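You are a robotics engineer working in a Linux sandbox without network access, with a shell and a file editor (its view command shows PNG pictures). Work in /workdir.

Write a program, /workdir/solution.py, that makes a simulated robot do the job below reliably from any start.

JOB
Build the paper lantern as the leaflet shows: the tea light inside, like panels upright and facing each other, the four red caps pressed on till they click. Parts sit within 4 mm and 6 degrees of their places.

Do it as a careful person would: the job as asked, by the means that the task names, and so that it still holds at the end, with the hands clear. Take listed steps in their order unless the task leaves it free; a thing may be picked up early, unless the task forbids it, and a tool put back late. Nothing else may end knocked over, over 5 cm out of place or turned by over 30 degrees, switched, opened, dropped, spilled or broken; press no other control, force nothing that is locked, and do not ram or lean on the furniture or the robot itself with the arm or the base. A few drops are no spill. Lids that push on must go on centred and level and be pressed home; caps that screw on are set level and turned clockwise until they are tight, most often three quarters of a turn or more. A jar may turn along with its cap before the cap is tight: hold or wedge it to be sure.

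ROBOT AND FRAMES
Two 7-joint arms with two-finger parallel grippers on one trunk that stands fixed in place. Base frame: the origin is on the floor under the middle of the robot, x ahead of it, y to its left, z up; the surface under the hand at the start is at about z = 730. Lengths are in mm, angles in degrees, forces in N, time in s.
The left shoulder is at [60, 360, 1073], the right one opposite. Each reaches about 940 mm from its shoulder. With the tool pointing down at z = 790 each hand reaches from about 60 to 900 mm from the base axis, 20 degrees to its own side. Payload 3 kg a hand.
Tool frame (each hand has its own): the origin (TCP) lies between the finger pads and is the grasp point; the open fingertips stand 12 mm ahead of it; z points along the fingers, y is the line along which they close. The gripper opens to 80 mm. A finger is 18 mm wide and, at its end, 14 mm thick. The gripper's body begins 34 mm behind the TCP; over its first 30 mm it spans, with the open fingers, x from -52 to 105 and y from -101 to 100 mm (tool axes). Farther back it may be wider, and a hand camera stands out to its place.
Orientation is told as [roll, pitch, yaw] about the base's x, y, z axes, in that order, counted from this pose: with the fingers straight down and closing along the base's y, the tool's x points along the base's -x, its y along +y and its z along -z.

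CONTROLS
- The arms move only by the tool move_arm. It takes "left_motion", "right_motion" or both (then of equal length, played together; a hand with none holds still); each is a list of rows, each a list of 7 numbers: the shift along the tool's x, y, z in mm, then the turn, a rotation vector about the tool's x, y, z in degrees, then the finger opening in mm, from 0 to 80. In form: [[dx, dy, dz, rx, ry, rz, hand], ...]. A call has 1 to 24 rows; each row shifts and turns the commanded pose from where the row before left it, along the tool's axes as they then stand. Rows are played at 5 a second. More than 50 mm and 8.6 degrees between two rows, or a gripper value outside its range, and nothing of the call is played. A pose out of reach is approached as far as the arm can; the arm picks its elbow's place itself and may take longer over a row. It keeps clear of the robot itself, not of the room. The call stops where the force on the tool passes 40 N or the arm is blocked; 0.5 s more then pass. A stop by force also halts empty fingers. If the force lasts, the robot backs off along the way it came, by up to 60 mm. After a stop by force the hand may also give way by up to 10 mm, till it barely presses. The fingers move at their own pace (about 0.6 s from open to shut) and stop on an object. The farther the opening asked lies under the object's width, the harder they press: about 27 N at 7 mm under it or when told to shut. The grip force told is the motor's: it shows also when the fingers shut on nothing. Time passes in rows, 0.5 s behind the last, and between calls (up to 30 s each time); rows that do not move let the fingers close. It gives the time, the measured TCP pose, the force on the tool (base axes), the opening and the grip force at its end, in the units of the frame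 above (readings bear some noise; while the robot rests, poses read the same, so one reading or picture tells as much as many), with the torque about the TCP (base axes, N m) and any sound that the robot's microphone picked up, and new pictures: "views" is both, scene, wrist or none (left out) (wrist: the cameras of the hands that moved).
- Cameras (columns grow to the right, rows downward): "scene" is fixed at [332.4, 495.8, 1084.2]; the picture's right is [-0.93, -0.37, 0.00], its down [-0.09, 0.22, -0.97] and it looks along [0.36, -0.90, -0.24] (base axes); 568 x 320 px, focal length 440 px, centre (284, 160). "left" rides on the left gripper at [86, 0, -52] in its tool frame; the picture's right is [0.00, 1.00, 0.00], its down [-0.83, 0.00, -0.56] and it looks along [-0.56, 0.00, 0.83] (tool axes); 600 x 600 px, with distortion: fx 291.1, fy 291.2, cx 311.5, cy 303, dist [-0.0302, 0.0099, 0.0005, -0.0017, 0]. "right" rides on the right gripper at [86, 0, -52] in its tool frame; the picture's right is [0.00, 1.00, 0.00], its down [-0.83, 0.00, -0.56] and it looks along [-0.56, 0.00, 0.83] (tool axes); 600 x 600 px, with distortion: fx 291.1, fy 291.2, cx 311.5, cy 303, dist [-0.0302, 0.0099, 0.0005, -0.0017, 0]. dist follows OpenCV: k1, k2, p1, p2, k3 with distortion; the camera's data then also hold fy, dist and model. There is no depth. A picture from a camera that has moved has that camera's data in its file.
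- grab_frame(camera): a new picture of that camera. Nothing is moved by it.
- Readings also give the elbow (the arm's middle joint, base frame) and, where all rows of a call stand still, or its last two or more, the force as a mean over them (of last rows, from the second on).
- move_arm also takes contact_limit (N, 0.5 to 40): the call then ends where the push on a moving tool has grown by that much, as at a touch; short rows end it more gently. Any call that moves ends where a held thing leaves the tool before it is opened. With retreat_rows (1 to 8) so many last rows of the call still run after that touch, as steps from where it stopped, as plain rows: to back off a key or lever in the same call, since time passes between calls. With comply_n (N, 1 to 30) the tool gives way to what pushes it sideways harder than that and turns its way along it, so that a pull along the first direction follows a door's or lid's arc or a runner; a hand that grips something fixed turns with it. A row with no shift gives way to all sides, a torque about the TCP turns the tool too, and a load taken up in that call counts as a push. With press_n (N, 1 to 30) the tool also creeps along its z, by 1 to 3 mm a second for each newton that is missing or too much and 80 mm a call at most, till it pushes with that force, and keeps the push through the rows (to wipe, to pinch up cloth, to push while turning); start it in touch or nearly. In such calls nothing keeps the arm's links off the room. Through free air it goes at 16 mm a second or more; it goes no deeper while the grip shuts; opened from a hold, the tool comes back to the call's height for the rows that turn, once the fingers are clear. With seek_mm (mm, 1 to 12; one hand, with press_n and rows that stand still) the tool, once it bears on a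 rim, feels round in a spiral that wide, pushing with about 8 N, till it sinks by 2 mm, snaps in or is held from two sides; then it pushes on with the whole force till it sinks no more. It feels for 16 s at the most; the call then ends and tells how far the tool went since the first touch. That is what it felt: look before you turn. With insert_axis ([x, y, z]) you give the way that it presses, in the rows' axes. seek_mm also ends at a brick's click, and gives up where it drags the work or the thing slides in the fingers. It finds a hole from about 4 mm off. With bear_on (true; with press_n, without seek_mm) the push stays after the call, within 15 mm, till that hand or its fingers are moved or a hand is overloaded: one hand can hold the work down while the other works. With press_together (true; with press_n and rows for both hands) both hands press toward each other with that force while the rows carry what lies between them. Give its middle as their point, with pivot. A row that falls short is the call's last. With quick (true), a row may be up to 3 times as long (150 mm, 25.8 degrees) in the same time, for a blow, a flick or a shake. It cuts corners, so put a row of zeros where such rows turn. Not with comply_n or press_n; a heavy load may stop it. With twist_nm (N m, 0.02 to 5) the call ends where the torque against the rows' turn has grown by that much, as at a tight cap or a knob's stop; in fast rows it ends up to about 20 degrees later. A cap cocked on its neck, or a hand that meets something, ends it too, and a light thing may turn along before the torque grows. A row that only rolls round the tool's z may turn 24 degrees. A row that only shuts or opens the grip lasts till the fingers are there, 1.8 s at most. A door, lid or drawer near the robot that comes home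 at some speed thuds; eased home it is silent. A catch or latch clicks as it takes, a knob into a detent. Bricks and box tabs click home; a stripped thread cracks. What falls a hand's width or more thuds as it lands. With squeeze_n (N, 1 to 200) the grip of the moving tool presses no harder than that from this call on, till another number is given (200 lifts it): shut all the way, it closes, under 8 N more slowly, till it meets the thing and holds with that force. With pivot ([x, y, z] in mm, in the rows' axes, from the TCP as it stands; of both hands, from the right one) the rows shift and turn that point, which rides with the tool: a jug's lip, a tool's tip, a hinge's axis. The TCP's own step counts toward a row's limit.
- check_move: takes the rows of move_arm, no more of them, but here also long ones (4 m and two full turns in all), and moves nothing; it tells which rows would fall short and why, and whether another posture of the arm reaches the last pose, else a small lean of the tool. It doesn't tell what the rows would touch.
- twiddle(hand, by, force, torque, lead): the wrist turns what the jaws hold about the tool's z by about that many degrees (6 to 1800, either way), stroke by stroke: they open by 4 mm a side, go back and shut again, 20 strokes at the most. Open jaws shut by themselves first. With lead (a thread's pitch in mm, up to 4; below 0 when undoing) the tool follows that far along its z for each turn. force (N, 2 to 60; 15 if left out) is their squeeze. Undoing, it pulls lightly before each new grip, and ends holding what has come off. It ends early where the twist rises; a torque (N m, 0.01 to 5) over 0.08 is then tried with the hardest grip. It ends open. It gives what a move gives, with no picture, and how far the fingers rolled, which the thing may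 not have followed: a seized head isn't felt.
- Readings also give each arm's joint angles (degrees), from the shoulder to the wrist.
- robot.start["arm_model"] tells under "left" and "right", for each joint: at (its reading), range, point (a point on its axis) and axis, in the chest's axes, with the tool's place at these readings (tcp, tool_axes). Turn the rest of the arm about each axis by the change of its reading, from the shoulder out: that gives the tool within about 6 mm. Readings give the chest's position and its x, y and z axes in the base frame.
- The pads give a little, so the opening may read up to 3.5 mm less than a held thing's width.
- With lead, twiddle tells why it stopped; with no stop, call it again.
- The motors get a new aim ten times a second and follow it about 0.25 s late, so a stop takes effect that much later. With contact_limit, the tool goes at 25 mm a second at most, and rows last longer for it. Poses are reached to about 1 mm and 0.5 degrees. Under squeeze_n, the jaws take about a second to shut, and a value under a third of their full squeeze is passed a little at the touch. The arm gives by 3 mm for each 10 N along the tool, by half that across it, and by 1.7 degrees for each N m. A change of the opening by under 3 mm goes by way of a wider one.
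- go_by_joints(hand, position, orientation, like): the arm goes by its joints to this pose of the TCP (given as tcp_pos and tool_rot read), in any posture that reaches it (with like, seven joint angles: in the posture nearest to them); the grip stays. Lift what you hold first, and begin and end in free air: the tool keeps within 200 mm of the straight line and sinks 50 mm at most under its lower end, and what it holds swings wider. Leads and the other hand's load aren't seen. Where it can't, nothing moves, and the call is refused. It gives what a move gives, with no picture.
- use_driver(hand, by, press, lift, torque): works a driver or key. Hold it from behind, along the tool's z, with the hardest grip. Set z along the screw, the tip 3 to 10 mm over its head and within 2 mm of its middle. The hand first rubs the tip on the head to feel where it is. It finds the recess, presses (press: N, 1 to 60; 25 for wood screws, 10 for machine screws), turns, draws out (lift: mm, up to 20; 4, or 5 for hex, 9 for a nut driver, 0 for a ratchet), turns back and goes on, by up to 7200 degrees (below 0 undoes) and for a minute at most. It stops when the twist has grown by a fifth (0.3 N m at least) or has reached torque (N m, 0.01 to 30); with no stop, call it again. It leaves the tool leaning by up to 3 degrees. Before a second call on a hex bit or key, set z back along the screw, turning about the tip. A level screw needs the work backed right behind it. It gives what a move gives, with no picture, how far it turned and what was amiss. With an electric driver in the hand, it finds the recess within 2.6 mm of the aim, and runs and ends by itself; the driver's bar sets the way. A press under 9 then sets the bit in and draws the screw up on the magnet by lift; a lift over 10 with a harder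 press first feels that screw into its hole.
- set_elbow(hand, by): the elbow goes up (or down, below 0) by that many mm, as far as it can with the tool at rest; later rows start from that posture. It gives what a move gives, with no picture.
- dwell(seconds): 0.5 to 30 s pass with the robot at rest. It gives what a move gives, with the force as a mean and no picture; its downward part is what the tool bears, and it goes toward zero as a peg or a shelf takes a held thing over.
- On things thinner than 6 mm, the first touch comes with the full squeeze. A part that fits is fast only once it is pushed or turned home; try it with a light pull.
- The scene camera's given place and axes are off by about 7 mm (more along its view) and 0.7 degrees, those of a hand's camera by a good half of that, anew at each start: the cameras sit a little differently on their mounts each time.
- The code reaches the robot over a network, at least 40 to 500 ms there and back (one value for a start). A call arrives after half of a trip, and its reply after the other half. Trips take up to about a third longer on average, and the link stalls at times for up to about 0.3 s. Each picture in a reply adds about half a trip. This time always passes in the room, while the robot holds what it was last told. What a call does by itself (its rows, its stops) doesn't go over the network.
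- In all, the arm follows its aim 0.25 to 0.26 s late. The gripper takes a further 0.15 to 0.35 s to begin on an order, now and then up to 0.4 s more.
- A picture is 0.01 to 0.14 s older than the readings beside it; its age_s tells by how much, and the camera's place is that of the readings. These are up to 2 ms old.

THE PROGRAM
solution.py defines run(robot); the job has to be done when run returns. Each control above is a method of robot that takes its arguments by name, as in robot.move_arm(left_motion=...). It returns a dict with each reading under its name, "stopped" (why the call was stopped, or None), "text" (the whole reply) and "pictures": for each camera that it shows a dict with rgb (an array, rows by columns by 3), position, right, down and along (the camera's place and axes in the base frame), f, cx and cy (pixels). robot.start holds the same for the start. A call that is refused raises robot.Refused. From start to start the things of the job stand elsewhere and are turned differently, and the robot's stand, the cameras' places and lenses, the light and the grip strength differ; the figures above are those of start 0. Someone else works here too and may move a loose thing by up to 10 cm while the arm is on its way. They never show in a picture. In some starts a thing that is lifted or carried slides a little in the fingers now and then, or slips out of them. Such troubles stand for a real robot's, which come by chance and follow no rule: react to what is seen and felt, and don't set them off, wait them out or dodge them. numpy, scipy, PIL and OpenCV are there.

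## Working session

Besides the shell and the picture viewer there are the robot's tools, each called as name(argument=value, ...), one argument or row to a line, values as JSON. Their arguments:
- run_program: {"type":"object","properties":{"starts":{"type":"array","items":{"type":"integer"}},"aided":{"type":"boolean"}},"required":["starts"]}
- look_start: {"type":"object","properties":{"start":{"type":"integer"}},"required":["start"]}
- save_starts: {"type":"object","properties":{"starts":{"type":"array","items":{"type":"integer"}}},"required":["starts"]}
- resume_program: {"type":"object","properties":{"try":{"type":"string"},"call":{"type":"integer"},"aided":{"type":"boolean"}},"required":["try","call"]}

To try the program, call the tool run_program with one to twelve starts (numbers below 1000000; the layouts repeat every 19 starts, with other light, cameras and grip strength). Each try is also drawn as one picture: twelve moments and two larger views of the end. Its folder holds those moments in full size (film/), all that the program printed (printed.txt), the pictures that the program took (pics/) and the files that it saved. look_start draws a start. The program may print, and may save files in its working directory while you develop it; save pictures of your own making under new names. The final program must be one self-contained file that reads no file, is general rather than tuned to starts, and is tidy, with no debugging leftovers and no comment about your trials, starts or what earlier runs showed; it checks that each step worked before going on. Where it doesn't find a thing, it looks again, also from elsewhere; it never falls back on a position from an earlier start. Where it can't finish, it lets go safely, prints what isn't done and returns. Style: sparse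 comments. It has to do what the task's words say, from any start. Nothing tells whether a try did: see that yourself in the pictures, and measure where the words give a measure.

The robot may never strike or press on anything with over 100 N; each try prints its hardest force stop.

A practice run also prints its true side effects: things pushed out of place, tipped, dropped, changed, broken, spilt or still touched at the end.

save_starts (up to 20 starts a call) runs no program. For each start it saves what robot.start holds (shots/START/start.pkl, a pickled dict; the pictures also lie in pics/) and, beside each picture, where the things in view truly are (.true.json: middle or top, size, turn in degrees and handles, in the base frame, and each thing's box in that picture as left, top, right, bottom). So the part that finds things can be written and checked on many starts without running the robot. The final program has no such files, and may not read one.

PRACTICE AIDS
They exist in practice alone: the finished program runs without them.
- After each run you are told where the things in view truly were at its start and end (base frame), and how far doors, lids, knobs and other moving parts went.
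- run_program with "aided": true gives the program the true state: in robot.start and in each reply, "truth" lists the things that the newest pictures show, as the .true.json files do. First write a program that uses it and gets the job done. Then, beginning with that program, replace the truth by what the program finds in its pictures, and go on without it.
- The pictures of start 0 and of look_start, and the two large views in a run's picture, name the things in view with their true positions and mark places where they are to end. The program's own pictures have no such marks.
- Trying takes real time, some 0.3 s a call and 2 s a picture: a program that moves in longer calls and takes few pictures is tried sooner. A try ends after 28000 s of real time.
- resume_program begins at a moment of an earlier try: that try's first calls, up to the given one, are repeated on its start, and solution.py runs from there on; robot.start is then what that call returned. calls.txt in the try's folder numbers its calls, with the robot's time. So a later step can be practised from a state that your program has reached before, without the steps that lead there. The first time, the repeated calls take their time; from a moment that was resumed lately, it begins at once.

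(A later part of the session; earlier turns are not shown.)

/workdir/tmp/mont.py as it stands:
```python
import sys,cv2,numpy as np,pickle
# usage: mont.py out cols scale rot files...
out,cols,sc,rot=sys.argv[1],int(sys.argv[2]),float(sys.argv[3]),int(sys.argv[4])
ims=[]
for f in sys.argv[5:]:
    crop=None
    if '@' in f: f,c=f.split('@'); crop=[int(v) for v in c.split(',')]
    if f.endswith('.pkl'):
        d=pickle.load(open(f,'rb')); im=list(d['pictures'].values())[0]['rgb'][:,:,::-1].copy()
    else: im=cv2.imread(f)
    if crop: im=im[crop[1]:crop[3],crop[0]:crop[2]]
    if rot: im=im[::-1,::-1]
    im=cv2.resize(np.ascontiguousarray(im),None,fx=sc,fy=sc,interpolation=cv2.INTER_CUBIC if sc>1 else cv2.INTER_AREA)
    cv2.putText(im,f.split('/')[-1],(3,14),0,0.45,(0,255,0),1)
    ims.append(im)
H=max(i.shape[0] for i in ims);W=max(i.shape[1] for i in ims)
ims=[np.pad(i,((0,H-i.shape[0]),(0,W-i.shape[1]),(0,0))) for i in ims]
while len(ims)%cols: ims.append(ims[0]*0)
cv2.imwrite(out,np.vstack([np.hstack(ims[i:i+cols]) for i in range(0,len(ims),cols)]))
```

run_program(
  starts=[2,3,0,5,7,10],
  aided=true,
)

```text
start 2: the program ran to its end; ended at 372 s after 326 calls; force stops 0; side effects: none; picture: runs/005_start2/film.png
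truly, at the start (base frame, mm): battery tea light middle [516.0, -330.0, 757.0], turned -146.0 degrees; lantern post middle [597.0, -35.0, 813.0], turned -90.0 degrees; lantern post middle [649.0, -35.0, 813.0], turned -90.0 degrees; lantern post middle [701.0, -35.0, 813.0], turned -90.0 degrees; lantern post middle [753.0, -35.0, 813.0], turned -90.0 degrees; red blossom paper panel middle [581.0, 85.0, 793.0], turned -90.0 degrees; red blossom paper panel middle [697.0, 85.0, 793.0], turned -90.0 degrees; blue wave paper panel middle [639.0, 85.0, 793.0], turned -90.0 degrees; blue wave paper panel middle [755.0, 85.0, 793.0], turned -90.0 degrees; lantern top frame middle [675.0, -440.0, 755.0], turned -90.0 degrees; red lantern cap middle [555.0, -125.0, 748.0], turned -119.0 degrees; red lantern cap middle [746.0, -82.0, 748.0], turned -113.0 degrees; red lantern cap middle [607.0, -76.0, 748.0], turned -144.0 degrees; red lantern cap middle [631.0, -319.0, 748.0], turned 74.0 degrees; lantern base middle [705.0, -180.0, 755.0], turned -90.0 degrees; lantern board middle [772.0, -180.0, 744.0], turned -90.0 degrees
truly, at the end (base frame, mm): battery tea light middle [516.0, -330.0, 757.0], turned -146.0 degrees; lantern post middle [597.0, -35.0, 813.0], turned -90.0 degrees; lantern post middle [649.0, -35.0, 813.0], turned -90.0 degrees; lantern post middle [701.0, -35.0, 813.0], turned -90.0 degrees; lantern post middle [753.0, -35.0, 813.0], turned -90.0 degrees; red blossom paper panel middle [581.0, 85.0, 793.0], turned -90.0 degrees; red blossom paper panel middle [697.0, 85.0, 793.0], turned -90.0 degrees; blue wave paper panel middle [639.0, 85.0, 793.0], turned -90.0 degrees; blue wave paper panel middle [755.0, 85.0, 793.0], turned -90.0 degrees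; lantern top frame middle [675.0, -440.0, 755.0], turned -90.0 degrees; red lantern cap middle [555.0, -125.0, 748.0], turned -119.0 degrees; red lantern cap middle [746.0, -82.0, 748.0], turned -113.0 degrees; red lantern cap middle [607.0, -76.0, 748.0], turned -144.0 degrees; red lantern cap middle [631.0, -319.0, 748.0], turned 74.0 degrees; lantern base middle [705.0, -180.0, 755.0], turned -90.0 degrees; lantern board middle [772.0, -180.0, 744.0], turned -90.0 degrees
4] [ 0.4  0.2 -3.2] 1.1
50  r 257.0 [ 715.2 -163.6  950. ] err [-0.3 -0.1 -1. ] [-0.2  0.1 -0.3] F [0.2, -0.6, -0.1] gap 79.7  
N 1x2 3 [1.0, 0.8, 0.4, 0.4, 0.7, 0.4] [ 0.6 -0.9 -1.9] [ 0.5 -0.9 -1.9] 0.9
51  r 266.4 [ 714.  -190.4  989.6] err [-0.2  0.2  0.6] [-0.1  0.1  0.2] F [-0.7, 0.6, 0.3] gap 79.7  
N 1x15 3 [0.7, 0.3] [ -0.6  -0.5 -14.8] [ -0.4  -0.5 -15. ] 1.0
52  r 271.0 [ 755.9 -203.2  970.6] err [ 1.  -0.5 -0.4] [ 0.1 -0.1  0.1] F [-0.5, 0.8, 0.0] gap 79.7  
N 1x4 4 [1.2, 0.7, 0.6, 0.7, 1.3, 0.5] [-0.1  0.  -3.8] [-0.1  0.  -3.8] 1.0
53  r 280.2 [ 719.8 -197.7  972.9] err [-0.3  0.1  1.7] [ 0.1 -0.1  0.1] F [0.2, -0.4, 0.3] gap 79.7  
N 4x1 4 [1.8, 1.1, 1.0, 1.2, 0.8, 0.8] [-0.2 -0.9 -4.1] [-0.3 -0.9 -4. ] 1.6
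54  r 290.2 [ 713.2 -181.2  966.9] err [0.8 0.  0.7] [0.1 0.  0.1] F [0.0, 0.3, 0.2] gap 79.7  
N cl1x4 4 [1.1, 0.8, 0.8, 0.7, 1.0, 0.9] [-0.8 -0.2 -4.4] [-0.8 -0.1 -4.7] 0.9
55  r 299.6 [ 754.6 -230.8  968.3] err [-0.2 -0.4  0.3] [ 0.   0.  -0.4] F [0.6, -0.2, 0.1] gap 79.7  
N comply 4 [0.5, 0.4, 1.2, 0.7, 0.7, 0.6] [-0.3  0.  -4.1] [-0.2  0.  -3.9] 1.2
56  r 309.4 [ 754.2 -162.6  911.2] err [-0.3 -0.9  0. ] [-0.1  0.1  0. ] F [-0.5, 1.2, -0.1] gap 79.7  
N 1x2 4 [1.0, 1.1, 0.3] [-0.6  0.7 -1.6] [-0.3  0.4 -1.2] 1.0
57  r 315.0 [ 749.1 -161.5  986.6] err [-0.4  0.7 -2.2] [-0.1  0.   0. ] F [-0.6, 0.2, -0.3] gap 79.7  
N 1x15 4 [2.3, 1.0, 0.6, 1.1, 0.7, 0.6] [ -0.4   0.  -14.2] [ -0.3  -0.1 -14.4] 1.0
58  r 324.5 [ 691.9 -162.2  981.2] err [-0.2  0.2 -1.1] [-0.1  0.   0. ] F [0.1, 0.8, -0.4] gap 79.7  
N 1x4 5 [1.1, 0.8, 0.3] [ 0.5  0.4 -4.4] [ 0.7  0.3 -4.2] 1.0
59  r 330.2 [ 745.8 -201.6  928.6] err [ 1.  -0.7  0.3] [ 0.1 -0.2  0. ] F [0.0, 0.1, 1.1] gap 79.7  
N 4x1 5 [1.3, 0.7, 1.4, 0.9, 0.9, 0.6] [ 1.1  0.5 -4.8] [ 1.1  0.5 -4.6] 1.6
60  r 340.1 [ 744.2 -166.1  931.3] err [ 0.8 -0.9 -0.9] [ 0.1 -0.2  0.1] F [0.1, -0.7, 0.0] gap 79.7  
N cl1x4 5 [1.5, 0.7, 1.0, 0.8, 1.2, 0.7] [ 0.8  0.6 -2.9] [ 0.7  0.6 -3.2] 0.9
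61  r 349.7 [ 723.1 -204.6  984.5] err [-0.3 -0.6  1.1] [-0.1 -0.   0.1] F [-0.1, 0.3, -0.5] gap 79.7  
N comply 5 [1.3, 0.2] [ 0.   0.7 -4.2] [ 0.1  0.5 -3.8] 1.2
62  r 354.7 [ 683.2 -181.4  959.1] err [-0.2 -0.5 -0.3] [-0.1  0.1  0.1] F [0.3, 0.5, -0.8] gap 79.7  
N 1x2 5 [0.6, 0.7, 1.2, 0.6, 0.9, 1.3] [-0.1  0.2 -2. ] [ 0.   0.2 -1.9] 1.0
63  r 364.2 [ 682.3 -182.5  911.3] err [ 0.4 -0.7 -1.3] [ 0.1 -0.2  0.1] F [0.7, 0.4, 0.5] gap 79.7  
N 1x15 5 [1.5, 0.9, 0.4, 0.8, 1.9, 0.4] [  0.5   0.  -14.5] [  0.5  -0.2 -14.4] 0.9

start 3: the program ran to its end; ended at 183 s after 80 calls; force stops 1, the hardest at 40 N; side effects: none; picture: runs/005_start3/film.png
truly, at the start (base frame, mm): battery tea light middle [593.0, -40.0, 757.0], turned -176.0 degrees; lantern post middle [646.0, -35.0, 813.0], turned -90.0 degrees; lantern post middle [698.0, -35.0, 813.0], turned -90.0 degrees; lantern post middle [750.0, -35.0, 813.0], turned -90.0 degrees; lantern post middle [802.0, -35.0, 813.0], turned -90.0 degrees; red blossom paper panel middle [631.0, 85.0, 793.0], turned -90.0 degrees; red blossom paper panel middle [747.0, 85.0, 793.0], turned -90.0 degrees; blue wave paper panel middle [689.0, 85.0, 793.0], turned -90.0 degrees; blue wave paper panel middle [805.0, 85.0, 793.0], turned -90.0 degrees; lantern top frame middle [725.0, -440.0, 755.0], turned -90.0 degrees; red lantern cap middle [570.0, 4.0, 748.0], turned -85.0 degrees; red lantern cap middle [761.0, -317.0, 748.0], turned 37.0 degrees; red lantern cap middle [827.0, -81.0, 748.0], turned 34.0 degrees; red lantern cap middle [856.0, -294.0, 748.0], turned 124.0 degrees; lantern base middle [754.0, -180.0, 755.0], turned -90.0 degrees; lantern board middle [822.0, -180.0, 744.0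], turned -90.0 degrees
truly, at the end (base frame, mm): battery tea light middle [593.0, -40.0, 757.0], turned -176.0 degrees; lantern post middle [646.0, -35.0, 813.0], turned -90.0 degrees; lantern post middle [698.0, -35.0, 813.0], turned -90.0 degrees; lantern post middle [750.0, -35.0, 813.0], turned -90.0 degrees; lantern post middle [802.0, -35.0, 813.0], turned -90.0 degrees; red blossom paper panel middle [631.0, 85.0, 793.0], turned -90.0 degrees; red blossom paper panel middle [747.0, 85.0, 793.0], turned -90.0 degrees; blue wave paper panel middle [689.0, 85.0, 793.0], turned -90.0 degrees; blue wave paper panel middle [805.0, 85.0, 793.0], turned -90.0 degrees; lantern top frame middle [725.0, -440.0, 755.0], turned -90.0 degrees; red lantern cap middle [570.0, 4.0, 748.0], turned -85.0 degrees; red lantern cap middle [761.0, -317.0, 748.0], turned 37.0 degrees; red lantern cap middle [827.0, -81.0, 748.0], turned 34.0 degrees; red lantern cap middle [856.0, -294.0, 748.0], turned 124.0 degrees; lantern base middle [754.0, -180.0, 755.0], turned -90.0 degrees
(right hand)': "the force on the tool changed by as much as was asked; the commanded pose now lies on the row's line, as far along as the tool got"}
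H 65 [-0.   -0.91 -0.42] [ 470.  -621.6  757.9] [0.7, 0.6, 0.8] [0.02, -0.01, -0.01] stopped in row 21 (right hand): the force on the tool changed by as much as was asked; the commanded pose now lies on the row's line, as far along as the tool got
66  r 148.8 [ 470 -620  850] err [-0.4  0.1  0.6] [ 0.1  0.1 -0.2] F [-0.4, -0.9, 0.7] gap 19.5  {'stops so far': '1, the hardest at 40 N'}
67  r 150.3 [ 470 -620  850] err [1.3 0.1 0.9] [-0.1 -0.  -0.2] F [0.1, 0.2, 0.1] gap 19.5  {'stops so far': '1, the hardest at 40 N'}
68  r 151.6 [ 470 -620  815] err [ 1.  -1.1 -1.2] [-0.1 -0.  -0.3] F [0.3, 0.6, 0.1] gap 19.5  {'stops so far': '1, the hardest at 40 N'}
69  r 155.9 [ 470 -620  725] err [ 0.5 -0.1 43.5] [ 0.1 -0.  -0.2] F [-0.1, 0.0, 0.6] gap 19.5 stopped in row 17 (right hand): the force on the tool changed by as much as was asked; the commanded pose now lies on the row's line, as far along as the tool got {'stops so far': '1, the hardest at 40 N', 'stopped in row 17 (right hand)': "the force on the tool changed by as much as was asked; the commanded pose now lies on the row's line, as far along as the tool got"}
H 75 [-0.   -0.97 -0.26] [ 470.5 -620.1  768.5] [-0.1, 0.0, 0.6] [-0.01, 0.01, 0.0] stopped in row 17 (right hand): the force on the tool changed by as much as was asked; the commanded pose now lies on the row's line, as far along as the tool got
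70  r 157.7 [ 470 -620  850] err [-0.3  1.6 -0.1] [-0.  -0.  -0.1] F [0.3, -0.3, -0.4] gap 19.5  {'stops so far': '1, the hardest at 40 N'}
71  r 161.5 [ 470 -100 1000] err [ 0.3 -0.1 -3.2] [-0.3 -0.   0.1] F [0.0, 0.1, -0.3] gap 19.5  {'stops so far': '1, the hardest at 40 N'}
72  l 165.0 [470 300 950] err [-1.6 -0.8 -1.2] [ 0.2 -0.1 -0.2] F [-0.8, 0.5, 0.1] gap 79.9  {'stops so far': '1, the hardest at 40 N'}
73  l 167.5 [ 470  220 1000] err [-1.9 -1.3 -1.2] [ 0.3 -0.3 -0.2] F [-1.0, 0.0, -0.9] gap 79.9  {'stops so far': '1, the hardest at 40 N'}
75  r 169.6 [ 470  -50 1000] err [ 0.8  1.3 -3.4] [-0.4  0.1  0.2] F [-0.5, -0.4, 0.3] gap 19.5  {'stops so far': '1, the hardest at 40 N'}
77  r 173.7 [ 470  -50 1000] err [-0.9  1.  -3.2] [-0.4  0.3 -0.1] F [-0.7, 0.4, 0.4] gap 19.5  {'stops so far': '1, the hardest at 40 N'}
79  r 181.9 [ 470  -50 1000] err [-0.2  1.1 -3.1] [-0.4  0.1 -0. ] F [-0.1, 0.8, -0.8] gap 19.5  {'stops so far': '1, the hardest at 40 N'}

start 0: the program ran to its end; ended at 45 s after 25 calls; force stops 0; side effects: none; picture: runs/005_start0/film.png
truly, at the start (base frame, mm): battery tea light middle [579.0, -303.0, 757.0], turned 91.0 degrees; lantern post middle [646.0, -135.0, 813.0], turned -90.0 degrees; lantern post middle [698.0, -135.0, 813.0], turned -90.0 degrees; lantern post middle [750.0, -135.0, 813.0], turned -90.0 degrees; lantern post middle [802.0, -135.0, 813.0], turned -90.0 degrees; red blossom paper panel middle [631.0, -15.0, 793.0], turned -90.0 degrees; red blossom paper panel middle [747.0, -15.0, 793.0], turned -90.0 degrees; blue wave paper panel middle [689.0, -15.0, 793.0], turned -90.0 degrees; blue wave paper panel middle [805.0, -15.0, 793.0], turned -90.0 degrees; lantern top frame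 middle [725.0, -540.0, 755.0], turned -90.0 degrees; red lantern cap middle [717.0, -178.0, 748.0], turned -175.0 degrees; red lantern cap middle [817.0, -530.0, 748.0], turned 94.0 degrees; red lantern cap middle [758.0, -441.0, 748.0], turned 86.0 degrees; red lantern cap middle [620.0, -544.0, 748.0], turned -69.0 degrees; lantern base middle [754.0, -280.0, 755.0], turned -90.0 degrees; lantern board middle [822.0, -280.0, 744.0], turned -90.0 degrees
truly, at the end (base frame, mm): battery tea light middle [579.0, -303.0, 757.0], turned 91.0 degrees; lantern post middle [646.0, -135.0, 813.0], turned -90.0 degrees; lantern post middle [698.0, -135.0, 813.0], turned -90.0 degrees; lantern post middle [750.0, -135.0, 813.0], turned -90.0 degrees; lantern post middle [802.0, -135.0, 813.0], turned -90.0 degrees; red blossom paper panel middle [631.0, -15.0, 793.0], turned -90.0 degrees; red blossom paper panel middle [747.0, -15.0, 793.0], turned -90.0 degrees; blue wave paper panel middle [689.0, -15.0, 793.0], turned -90.0 degrees; blue wave paper panel middle [805.0, -15.0, 793.0], turned -90.0 degrees; lantern top frame middle [725.0, -540.0, 755.0], turned -90.0 degrees; red lantern cap middle [717.0, -178.0, 748.0], turned -175.0 degrees; red lantern cap middle [817.0, -530.0, 748.0], turned 94.0 degrees; red lantern cap middle [758.0, -441.0, 748.0], turned 86.0 degrees; red lantern cap middle [620.0, -544.0, 748.0], turned -69.0 degrees
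1  l 3.0 [ 450  330 1080] err [0.  3.4 2.9] [-0.1  0.   0. ] F [-0.6, -0.5, 0.6] gap 80.3  
2  r 5.4 [ 560 -230 1080] err [0.5 0.3 0.2] [ 0.   0.1 -0.2] F [0.1, 0.0, -0.2] gap 80.1  
4  r 8.0 [ 744.  -290.   935.4] err [4.3 0.3 3.2] [-0.1  0.1  0.1] F [0.5, -0.2, 0.2] gap 80.1  
6  r 11.7 [ 754.  -300.   925.4] err [-0.3 -0.3 -1. ] [0.  0.2 0. ] F [-0.1, 0.1, -0.4] gap 80.1  
8  r 17.3 [ 754.  -280.   935.4] err [-0.1  0.   1.7] [ 0.1  0.  -0.1] F [-0.7, 0.2, 0.8] gap 80.1  
10  r 20.6 [ 704.  -310.   935.4] err [ 0.3 -0.4  1.3] [ 0.1 -0.2  0. ] F [-0.8, -0.5, -0.1] gap 80.1  
11  r 22.0 [ 704.  -310.   855.4] err [-0.9 -0.1  0.5] [ 0.1 -0.2  0. ] F [0.1, 0.1, 0.1] gap 80.1  
13  r 24.0 [ 704.  -310.   985.4] err [ 1.7 -0.7  2.8] [-0.   0.1  0.1] F [0.4, -0.2, 0.0] gap 80.1  
14  r 25.9 [ 664.  -130.   980.4] err [-1.1  2.3  0.2] [-0.1  0.1  0.1] F [0.1, -0.2, 0.6] gap 80.1  
16  r 29.3 [ 694.  -100.   980.4] err [-0.1 -0.2  1.4] [0.  0.1 0. ] F [0.4, 0.2, 0.2] gap 80.1  
18  r 32.8 [ 704.  -530.   915.4] err [-0.4 -1.9  1. ] [-0.1  0.1 -0.2] F [0.4, -0.2, 0.8] gap 80.1  
20  r 35.6 [ 430 -420 1050] err [0.5 0.2 1.4] [-0.2 -0.1 -0.1] F [0.4, -0.5, -0.7] gap 80.1  
21  l 38.8 [624.  -60.  980.4] err [ 1.6 -0.4 -1.2] [-0.2 -0.1 -0. ] F [0.7, -1.4, 0.2] gap 80.3  
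23  l 40.9 [ 604.  -170.   965.4] err [-0.3  2.   0. ] [0.1 0.4 0.2] F [0.1, 0.0, 0.0] gap 80.3  
25  l 44.7 [ 450  330 1080] err [-1.3  1.6  1.3] [-0.2 -0.3 -0. ] F [0.0, -0.5, -0.5] gap 80.3

start 5: the program ran to its end; ended at 42 s after 25 calls; force stops 0; side effects: none; picture: runs/005_start5/film.png
truly, at the start (base frame, mm): battery tea light middle [603.0, -179.0, 757.0], turned -76.0 degrees; lantern post middle [647.0, -85.0, 813.0], turned -90.0 degrees; lantern post middle [699.0, -85.0, 813.0], turned -90.0 degrees; lantern post middle [751.0, -85.0, 813.0], turned -90.0 degrees; lantern post middle [803.0, -85.0, 813.0], turned -90.0 degrees; red blossom paper panel middle [631.0, 35.0, 793.0], turned -90.0 degrees; red blossom paper panel middle [747.0, 35.0, 793.0], turned -90.0 degrees; blue wave paper panel middle [689.0, 35.0, 793.0], turned -90.0 degrees; blue wave paper panel middle [805.0, 35.0, 793.0], turned -90.0 degrees; lantern top frame middle [725.0, -490.0, 755.0], turned -90.0 degrees; red lantern cap middle [656.0, -309.0, 748.0], turned 146.0 degrees; red lantern cap middle [728.0, -134.0, 748.0], turned 16.0 degrees; red lantern cap middle [497.0, -196.0, 739.0], turned 95.0 degrees; red lantern cap middle [745.0, -372.0, 748.0], turned -115.0 degrees; lantern base middle [755.0, -230.0, 755.0], turned -90.0 degrees
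truly, at the end (base frame, mm): battery tea light middle [603.0, -179.0, 757.0], turned -76.0 degrees; lantern post middle [647.0, -85.0, 813.0], turned -90.0 degrees; lantern post middle [699.0, -85.0, 813.0], turned -90.0 degrees; lantern post middle [751.0, -85.0, 813.0], turned -90.0 degrees; lantern post middle [803.0, -85.0, 813.0], turned -90.0 degrees; red blossom paper panel middle [631.0, 35.0, 793.0], turned -90.0 degrees; red blossom paper panel middle [747.0, 35.0, 793.0], turned -90.0 degrees; blue wave paper panel middle [689.0, 35.0, 793.0], turned -90.0 degrees; blue wave paper panel middle [805.0, 35.0, 793.0], turned -90.0 degrees; lantern top frame middle [725.0, -490.0, 755.0], turned -90.0 degrees; red lantern cap middle [656.0, -309.0, 748.0], turned 146.0 degrees; red lantern cap middle [728.0, -134.0, 748.0], turned 16.0 degrees; red lantern cap middle [497.0, -196.0, 739.0], turned 95.0 degrees; red lantern cap middle [745.0, -372.0, 748.0], turned -115.0 degrees
1  l 2.4 [ 450  330 1080] err [-2.7  0.8 -1.5] [0.  0.  0.1] F [-0.6, 0.3, -0.8] gap 79.9  
2  r 4.1 [ 560 -230 1080] err [-1.   0.1  0. ] [-0.1  0.1 -0.2] F [0.3, 0.0, 0.4] gap 79.7  
4  r 6.5 [ 745.  -240.   935.4] err [ 0.  -0.2  0.7] [ 0.1 -0.1 -0.1] F [0.7, 0.2, -1.0] gap 79.7  
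6  r 10.0 [ 755.  -250.   925.4] err [-0.4  0.1 -0.2] [-0.   0.1  0.2] F [-0.1, 0.3, 0.3] gap 79.7  
8  r 15.5 [ 755.  -230.   935.4] err [-0.1 -0.4  0.7] [ 0.   0.3 -0.1] F [0.0, -0.7, 0.3] gap 79.7  
10  r 18.7 [ 705.  -260.   935.4] err [ 0.4 -0.2  0.7] [0.3 0.1 0.1] F [0.3, -0.3, -0.8] gap 79.7  
11  r 20.1 [ 705.  -260.   855.4] err [ 1.2 -1.2  0.9] [ 0.1 -0.   0. ] F [0.4, 0.2, 0.0] gap 79.7  
13  r 21.8 [ 705.  -260.   985.4] err [-0.3 -1.5  0.1] [ 0.  -0.1  0.2] F [-0.2, 0.1, -0.9] gap 79.7  
14  r 23.7 [665.  -80.  980.4] err [0.3 0.1 1.6] [ 0.  -0.1  0.2] F [0.2, -0.7, 1.3] gap 79.7  
16  r 27.1 [695.  -50.  980.4] err [ 0.  -0.4  0.6] [-0.3  0.  -0.1] F [0.8, -0.2, 0.0] gap 79.7  
18  r 31.1 [ 705.  -480.   915.4] err [-0.8 -0.1  0.5] [0.  0.  0.1] F [1.1, -0.4, 0.2] gap 79.7  
20  r 33.8 [ 430 -420 1050] err [ 0.4 -0.8  2.4] [0.1 0.  0.1] F [-0.3, -0.1, -0.8] gap 79.7  
21  l 36.8 [625.  -10.  980.4] err [ 1.1  2.5 -0.8] [-0.2  0.1 -0. ] F [0.3, 0.6, -0.1] gap 79.9  
23  l 38.8 [ 605.  -120.   965.4] err [-0.5  0.  -1.9] [-0.2  0.2  0.1] F [0.0, 0.2, 0.0] gap 79.9  
25  l 42.3 [ 450  330 1080] err [ 0.1  0.9 -0.2] [-0.1  0.2  0.1] F [-0.1, 0.2, -0.2] gap 79.9

start 7: the program ran to its end; ended at 44 s after 25 calls; force stops 0; side effects: none; picture: runs/005_start7/film.png
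truly, at the start (base frame, mm): battery tea light middle [562.0, -527.0, 757.0], turned -31.0 degrees; lantern post middle [597.0, -135.0, 813.0], turned -90.0 degrees; lantern post middle [649.0, -135.0, 813.0], turned -90.0 degrees; lantern post middle [701.0, -135.0, 813.0], turned -90.0 degrees; lantern post middle [753.0, -135.0, 813.0], turned -90.0 degrees; red blossom paper panel middle [581.0, -15.0, 793.0], turned -90.0 degrees; red blossom paper panel middle [697.0, -15.0, 793.0], turned -90.0 degrees; blue wave paper panel middle [639.0, -15.0, 793.0], turned -90.0 degrees; blue wave paper panel middle [755.0, -15.0, 793.0], turned -90.0 degrees; lantern top frame middle [675.0, -540.0, 755.0], turned -90.0 degrees; red lantern cap middle [444.0, -159.0, 739.0], turned -77.0 degrees; red lantern cap middle [601.0, -221.0, 748.0], turned 121.0 degrees; red lantern cap middle [561.0, -184.0, 748.0], turned 131.0 degrees; red lantern cap middle [513.0, -196.0, 748.0], turned -158.0 degrees
truly, at the end (base frame, mm): battery tea light middle [562.0, -527.0, 757.0], turned -31.0 degrees; lantern post middle [597.0, -135.0, 813.0], turned -90.0 degrees; lantern post middle [649.0, -135.0, 813.0], turned -90.0 degrees; lantern post middle [701.0, -135.0, 813.0], turned -90.0 degrees; lantern post middle [753.0, -135.0, 813.0], turned -90.0 degrees; red blossom paper panel middle [581.0, -15.0, 793.0], turned -90.0 degrees; red blossom paper panel middle [697.0, -15.0, 793.0], turned -90.0 degrees; blue wave paper panel middle [639.0, -15.0, 793.0], turned -90.0 degrees; blue wave paper panel middle [755.0, -15.0, 793.0], turned -90.0 degrees; lantern top frame middle [675.0, -540.0, 755.0], turned -90.0 degrees; red lantern cap middle [444.0, -159.0,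 739.0], turned -77.0 degrees; red lantern cap middle [601.0, -221.0, 748.0], turned 121.0 degrees; red lantern cap middle [561.0, -184.0, 748.0], turned 131.0 degrees; red lantern cap middle [513.0, -196.0, 748.0], turned -158.0 degrees; lantern base middle [705.0, -280.0, 755.0], turned -90.0 degrees
1  l 2.6 [ 450  330 1080] err [-1.6  1.  -1.2] [-0.1  0.   0. ] F [0.2, 0.9, 0.3] gap 80.1  
2  r 5.3 [ 560 -230 1080] err [ 1.9 -0.4  3. ] [-0.2 -0.2  0.1] F [0.8, 0.0, -0.8] gap 80.0  
4  r 7.7 [ 695.  -290.   935.4] err [-2.  -0.3 -1.5] [0.1 0.1 0.2] F [0.0, -0.5, 0.7] gap 80.0  
6  r 11.3 [ 705.  -300.   925.4] err [-0.8  0.8 -0.7] [ 0.1 -0.2  0.2] F [-0.3, 0.1, 0.3] gap 80.0  
8  r 16.9 [ 705.  -280.   935.4] err [0.4 0.1 0.5] [ 0.2 -0.1 -0. ] F [-0.7, 0.1, 0.3] gap 80.0  
10  r 20.0 [ 655.  -310.   935.4] err [0.1 0.2 0.2] [ 0.  -0.1  0.2] F [0.2, -0.5, 0.0] gap 80.0  
11  r 21.4 [ 655.  -310.   855.4] err [-1.6  0.5 -1.5] [ 0.  -0.1  0. ] F [0.1, 1.3, 0.4] gap 80.0  
13  r 23.2 [ 655.  -310.   985.4] err [-0.3 -1.4  1.6] [-0.1 -0.   0.2] F [0.0, 0.4, -0.1] gap 80.0  
14  r 25.0 [ 615.  -130.   980.4] err [ 0.2 -2.7  3.4] [-0.2 -0.   0.2] F [-0.5, 0.0, 0.4] gap 80.0  
16  r 28.4 [ 645.  -100.   980.4] err [-0.3  0.2  0.4] [0. 0. 0.] F [0.4, 1.0, -0.1] gap 80.0  
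18  r 31.9 [ 655.  -530.   915.4] err [1.1 0.2 2.2] [-0.   0.2  0.1] F [0.6, -0.2, 0.3] gap 80.0  
20  r 34.5 [ 430 -420 1050] err [ 0.8 -1.5  3.4] [-0.1  0.1  0.1] F [0.1, 1.0, 1.3] gap 80.0  
21  l 37.8 [575.  -60.  980.4] err [-0.7  0.3  1.6] [ 0.1 -0.1  0. ] F [-0.4, -0.1, 0.8] gap 80.1  
23  l 39.7 [ 555.  -170.   965.4] err [-0.5  2.  -1.9] [0.3 0.1 0.2] F [0.5, 0.0, 0.0] gap 80.1  
25  l 43.5 [ 450  330 1080] err [-0.7  0.5 -0.6] [ 0.1 -0.2 -0.2] F [1.0, -0.3, 0.1] gap 80.1

start 10: the program ran to its end; ended at 40 s after 25 calls; force stops 0; side effects: none; picture: runs/005_start10/film.png
truly, at the start (base frame, mm): battery tea light middle [492.0, -13.0, 753.0], turned -41.0 degrees; lantern post middle [597.0, -35.0, 813.0], turned -90.0 degrees; lantern post middle [649.0, -35.0, 813.0], turned -90.0 degrees; lantern post middle [701.0, -35.0, 813.0], turned -90.0 degrees; lantern post middle [753.0, -35.0, 813.0], turned -90.0 degrees; red blossom paper panel middle [581.0, 85.0, 793.0], turned -90.0 degrees; red blossom paper panel middle [697.0, 85.0, 793.0], turned -90.0 degrees; blue wave paper panel middle [639.0, 85.0, 793.0], turned -90.0 degrees; blue wave paper panel middle [755.0, 85.0, 793.0], turned -90.0 degrees; lantern top frame middle [675.0, -440.0, 755.0], turned -90.0 degrees; red lantern cap middle [761.0, -291.0, 748.0], turned 157.0 degrees; red lantern cap middle [469.0, -125.0, 739.0], turned 47.0 degrees; red lantern cap middle [536.0, -163.0, 748.0], turned -40.0 degrees; red lantern cap middle [584.0, -357.0, 748.0], turned -60.0 degrees; lantern base middle [705.0, -180.0, 755.0], turned -90.0 degrees
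truly, at the end (base frame, mm): battery tea light middle [492.0, -13.0, 753.0], turned -41.0 degrees; lantern post middle [597.0, -35.0, 813.0], turned -90.0 degrees; lantern post middle [649.0, -35.0, 813.0], turned -90.0 degrees; lantern post middle [701.0, -35.0, 813.0], turned -90.0 degrees; lantern post middle [753.0, -35.0, 813.0], turned -90.0 degrees; red blossom paper panel middle [581.0, 85.0, 793.0], turned -90.0 degrees; red blossom paper panel middle [697.0, 85.0, 793.0], turned -90.0 degrees; blue wave paper panel middle [639.0, 85.0, 793.0], turned -90.0 degrees; blue wave paper panel middle [755.0, 85.0, 793.0], turned -90.0 degrees; lantern top frame middle [675.0, -440.0, 755.0], turned -90.0 degrees; red lantern cap middle [761.0, -291.0, 748.0], turned 157.0 degrees; red lantern cap middle [469.0, -125.0, 739.0], turned 47.0 degrees; red lantern cap middle [536.0, -163.0, 748.0], turned -40.0 degrees; red lantern cap middle [584.0, -357.0, 748.0], turned -60.0 degrees
1  l 2.0 [ 450  330 1080] err [ 1.1 -0.3  1.3] [-0.1 -0.1 -0. ] F [-1.2, 0.3, 0.5] gap 80.3  
2  r 3.9 [ 560 -230 1080] err [-0.8 -2.1  0.1] [-0.1 -0.1 -0.2] F [-0.2, 0.1, 0.7] gap 79.9  
4  r 6.2 [ 695.  -190.   935.4] err [-0.7 -1.9 -1. ] [ 0.2 -0.  -0.1] F [-0.5, 0.5, 0.1] gap 79.9  
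6  r 9.7 [ 705.  -200.   925.4] err [-0.4  0.8 -0.6] [-0.1  0.   0. ] F [-0.3, 0.7, 0.6] gap 79.9  
8  r 15.1 [ 705.  -180.   935.4] err [-0.1  0.2  1.4] [ 0.1  0.2 -0.2] F [0.5, -0.7, -0.3] gap 79.9  
10  r 18.2 [ 655.  -210.   935.4] err [-0.2  0.2  1.1] [-0.1 -0.   0.1] F [0.6, 0.5, -0.8] gap 79.9  
11  r 19.6 [ 655.  -210.   855.4] err [1.4 1.8 0.1] [-0.1 -0.   0.1] F [0.0, -0.1, 0.5] gap 79.9  
13  r 21.2 [ 655.  -210.   985.4] err [2.5 0.4 0.9] [-0.   0.1  0.1] F [-1.0, -0.4, -0.6] gap 79.9  
14  r 23.0 [615.  -30.  980.4] err [-2.2  0.9  0.9] [-0.1  0.2  0.1] F [-0.1, -0.8, 0.0] gap 79.9  
16  r 26.3 [645.    0.  980.4] err [0.2 0.2 2.3] [-0.1 -0.1 -0.1] F [0.3, 1.0, 0.3] gap 79.9  
18  r 29.6 [ 655.  -430.   915.4] err [-2.4 -0.1  2.7] [ 0.2 -0.2 -0.2] F [0.4, 1.0, 0.1] gap 79.9  
20  r 31.8 [ 430 -420 1050] err [0.2 1.7 0. ] [ 0.1 -0.1 -0.1] F [-0.1, 0.0, -0.4] gap 79.9  
21  l 34.6 [575.   40.  980.4] err [-1.   1.7 -1.5] [ 0.1 -0.1 -0.2] F [-0.2, -0.7, 0.4] gap 80.3  
23  l 36.5 [555.  -70.  965.4] err [-1.1 -1.6 -2.3] [-0.2  0.2 -0.1] F [0.8, 0.3, 0.2] gap 80.3  
25  l 39.6 [ 450  330 1080] err [-0.2  2.7 -2.1] [-0.2 -0.2 -0. ] F [0.1, 0.5, -0.1] gap 80.3
```

```bash
cd /workdir; ls runs; grep -h "^N" runs/*_start2/printed.txt | sort; grep -h "^H" runs/*_start3/printed.txt | cut -c1-130
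```

```text
002_start1
003_start1
004_start1
005_start0
005_start10
005_start2
005_start3
005_start5
005_start7
N 1x15 0 [3.7, 1.4, 1.1, 1.0, 1.2, 1.1] [  0.1   0.4 -15.1] [  0.2   0.3 -15.1] 1.0
N 1x15 1 [1.0, 1.1, 0.4, 0.8, 0.9, 1.1] [  0.3   0.1 -14.3] [  0.3   0.1 -14.5] 1.0
N 1x15 2 [2.7, 0.7, 0.7, 0.9, 0.8, 0.8] [ -0.3  -1.5 -14.4] [ -0.3  -1.5 -14.6] 1.0
N 1x15 3 [0.7, 0.3] [ -0.6  -0.5 -14.8] [ -0.4  -0.5 -15. ] 1.0
N 1x15 4 [2.3, 1.0, 0.6, 1.1, 0.7, 0.6] [ -0.4   0.  -14.2] [ -0.3  -0.1 -14.4] 1.0
N 1x15 5 [1.5, 0.9, 0.4, 0.8, 1.9, 0.4] [  0.5   0.  -14.5] [  0.5  -0.2 -14.4] 0.9
N 1x2 0 [1.3, 0.4, 0.7, 0.9, 0.6, 0.7] [-0.1  0.2 -2.6] [ 0.   0.2 -2.5] 1.0
N 1x2 1 [0.8, 0.2] [ 0.6 -0.9 -1.9] [ 0.5 -0.8 -2.1] 1.0
N 1x2 2 [2.9, 0.6, 0.2] [ 0.   0.1 -1.1] [ 0.1  0.1 -1. ] 0.9
N 1x2 3 [1.0, 0.8, 0.4, 0.4, 0.7, 0.4] [ 0.6 -0.9 -1.9] [ 0.5 -0.9 -1.9] 0.9
N 1x2 4 [1.0, 1.1, 0.3] [-0.6  0.7 -1.6] [-0.3  0.4 -1.2] 1.0
N 1x2 5 [0.6, 0.7, 1.2, 0.6, 0.9, 1.3] [-0.1  0.2 -2. ] [ 0.   0.2 -1.9] 1.0
N 1x4 0 [3.6, 0.3] [ 0.9  0.3 -3.5] [ 0.9  0.2 -3.4] 0.9
N 1x4 1 [1.4, 0.6, 0.6, 0.9, 0.5, 1.1] [-0.3 -0.1 -4.9] [-0.2  0.1 -4.2] 1.0
N 1x4 2 [1.2, 1.0, 0.7, 0.6, 1.2, 0.5] [ 0.4 -0.8 -4.1] [ 0.5 -0.9 -4. ] 1.0
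N 1x4 3 [1.1, 0.8, 0.9, 0.5, 0.4, 1.1] [-0.6 -0.6 -3. ] [-0.5 -0.6 -3.2] 0.9
N 1x4 4 [1.2, 0.7, 0.6, 0.7, 1.3, 0.5] [-0.1  0.  -3.8] [-0.1  0.  -3.8] 1.0
N 1x4 5 [1.1, 0.8, 0.3] [ 0.5  0.4 -4.4] [ 0.7  0.3 -4.2] 1.0
N 4x1 0 [0.9, 0.5, 0.4, 0.5, 1.6, 0.5] [-1.1 -0.6 -3.4] [-1.  -0.5 -3.3] 1.5
N 4x1 1 [2.3, 1.1, 0.5, 0.5, 1.3, 0.7] [ 1.2 -0.4 -3.3] [ 1.2 -0.3 -3.3] 1.6
N 4x1 2 [2.2, 0.4, 0.6, 0.5, 1.2, 0.5] [-0.2  1.  -4. ] [-0.3  1.1 -3.9] 1.5
N 4x1 3 [1.7, 0.8, 0.7, 1.0, 0.9, 0.8] [ 0.3 -0.3 -3.6] [ 0.2 -0.2 -3.5] 1.6
N 4x1 4 [1.8, 1.1, 1.0, 1.2, 0.8, 0.8] [-0.2 -0.9 -4.1] [-0.3 -0.9 -4. ] 1.6
N 4x1 5 [1.3, 0.7, 1.4, 0.9, 0.9, 0.6] [ 1.1  0.5 -4.8] [ 1.1  0.5 -4.6] 1.6
N cl1x4 0 [2.1, 1.3, 0.5, 0.4, 0.4, 0.4] [-0.7 -0.5 -4.3] [-0.6 -0.4 -4. ] 0.9
N cl1x4 1 [1.8, 1.4, 0.9, 1.1, 0.8, 0.6] [-0.3  0.1 -4.4] [-0.2  0.1 -4.2] 1.0
N cl1x4 2 [2.0, 1.3, 0.5, 0.5, 0.5, 1.6] [ 0.2 -0.3 -3.9] [ 0.1 -0.2 -3.9] 1.0
N cl1x4 3 [2.0, 0.7, 0.8, 1.4, 0.9, 0.6] [ 0.9  0.6 -4.2] [ 0.9  0.5 -4.2] 0.9
N cl1x4 4 [1.1, 0.8, 0.8, 0.7, 1.0, 0.9] [-0.8 -0.2 -4.4] [-0.8 -0.1 -4.7] 0.9
N cl1x4 5 [1.5, 0.7, 1.0, 0.8, 1.2, 0.7] [ 0.8  0.6 -2.9] [ 0.7  0.6 -3.2] 0.9
N comply 0 [1.2, 0.8, 0.2] [ 0.   0.2 -4.1] [-0.1  0.2 -4.1] 1.2
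N comply 1 [1.3, 0.6, 0.7, 0.6, 0.5, 0.5] [ 0.1 -0.2 -3.9] [ 0.2 -0.2 -3.9] 1.2
N comply 2 [2.5, 1.2, 1.1, 1.2, 0.5, 0.8] [ 0.1  0.  -3.7] [ 0.2  0.  -3.6] 1.2
N comply 3 [0.9, 0.2] [ 0.3  0.3 -3.4] [ 0.4  0.2 -3.2] 1.1
N comply 4 [0.5, 0.4, 1.2, 0.7, 0.7, 0.6] [-0.3  0.  -4.1] [-0.2  0.  -3.9] 1.2
N comply 5 [1.3, 0.2] [ 0.   0.7 -4.2] [ 0.1  0.5 -3.8] 1.2
N press 0 [0.6, 0.6, 0.9, 0.7, 0.7, 0.8] [ 0.3 -0.2 -1.2] [ 0.3 -0.2 -1. ] 1.0
N press 1 [1.0, 1.1, 1.1, 1.0, 0.8, 0.7] [0.2 0.1 0.1] [0.1 0.1 0.1] 1.0
H 0 [ 0.  0. -1.] [ 469.8 -618.8  742.3] [0.5, 0.4, 0.8] [0.0, 0.01, 0.0] stopped in row 19 (right hand): the force on the tool ch
H -15 [ 0.    0.26 -0.97] [ 469.9 -621.7  744.1] [0.0, -0.3, 0.1] [0.02, 0.0, 0.04] stopped in row 17 (right hand): the force on t
H -25 [ 0.    0.42 -0.91] [ 470.5 -619.2  745. ] [0.4, -0.1, 0.4] [0.02, 0.02, -0.02] stopped in row 17 (right hand): the force on
H -35 [ 0.    0.57 -0.82] [ 469.6 -620.   745.2] [-0.5, 0.3, 0.6] [-0.01, -0.01, 0.0] stopped in row 17 (right hand): the force on
H -45 [ 0.    0.71 -0.71] [ 469.8 -620.   762.8] [-0.1, 0.3, 0.0] [-0.02, -0.03, 0.01] stopped in row 20 (right hand): the force o
H 25 [-0.   -0.42 -0.91] [ 470.4 -621.1  744.8] [-0.1, 0.3, 0.4] [0.03, 0.01, -0.02] stopped in row 17 (right hand): the force on 
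H 35 [-0.   -0.57 -0.82] [ 469.5 -620.4  745.3] [0.4, -0.1, -0.2] [0.0, -0.03, -0.02] stopped in row 17 (right hand): the force on
H 45 [-0.   -0.71 -0.71] [ 470.5 -618.9  744.9] [0.2, 0.0, 0.0] [-0.02, 0.01, 0.01] stopped in row 24 (right hand): the force on t
H 55 [-0.   -0.82 -0.57] [ 469.5 -619.1  746.7] [-0.1, 0.4, -0.3] [-0.04, 0.0, -0.02] stopped in row 24 (right hand): the force on
H 65 [-0.   -0.91 -0.42] [ 470.  -621.6  757.9] [0.7, 0.6, 0.8] [0.02, -0.01, -0.01] stopped in row 21 (right hand): the force on 
H 75 [-0.   -0.97 -0.26] [ 470.5 -620.1  768.5] [-0.1, 0.0, 0.6] [-0.01, 0.01, 0.0] stopped in row 17 (right hand): the force on t
```

```bash
cd /workdir; R=runs/005_start3; python3 tmp/mont.py tmp/a.png 3 1 1 $R/{h1,h2,h3}.pkl@0,150,600,560; python3 tmp/mont.py tmp/b.png 5 0.62 1 runs/005_start{0,5,10}/{s0,c0,r0,r1,l0}.pkl
```

```text
(no output)
```

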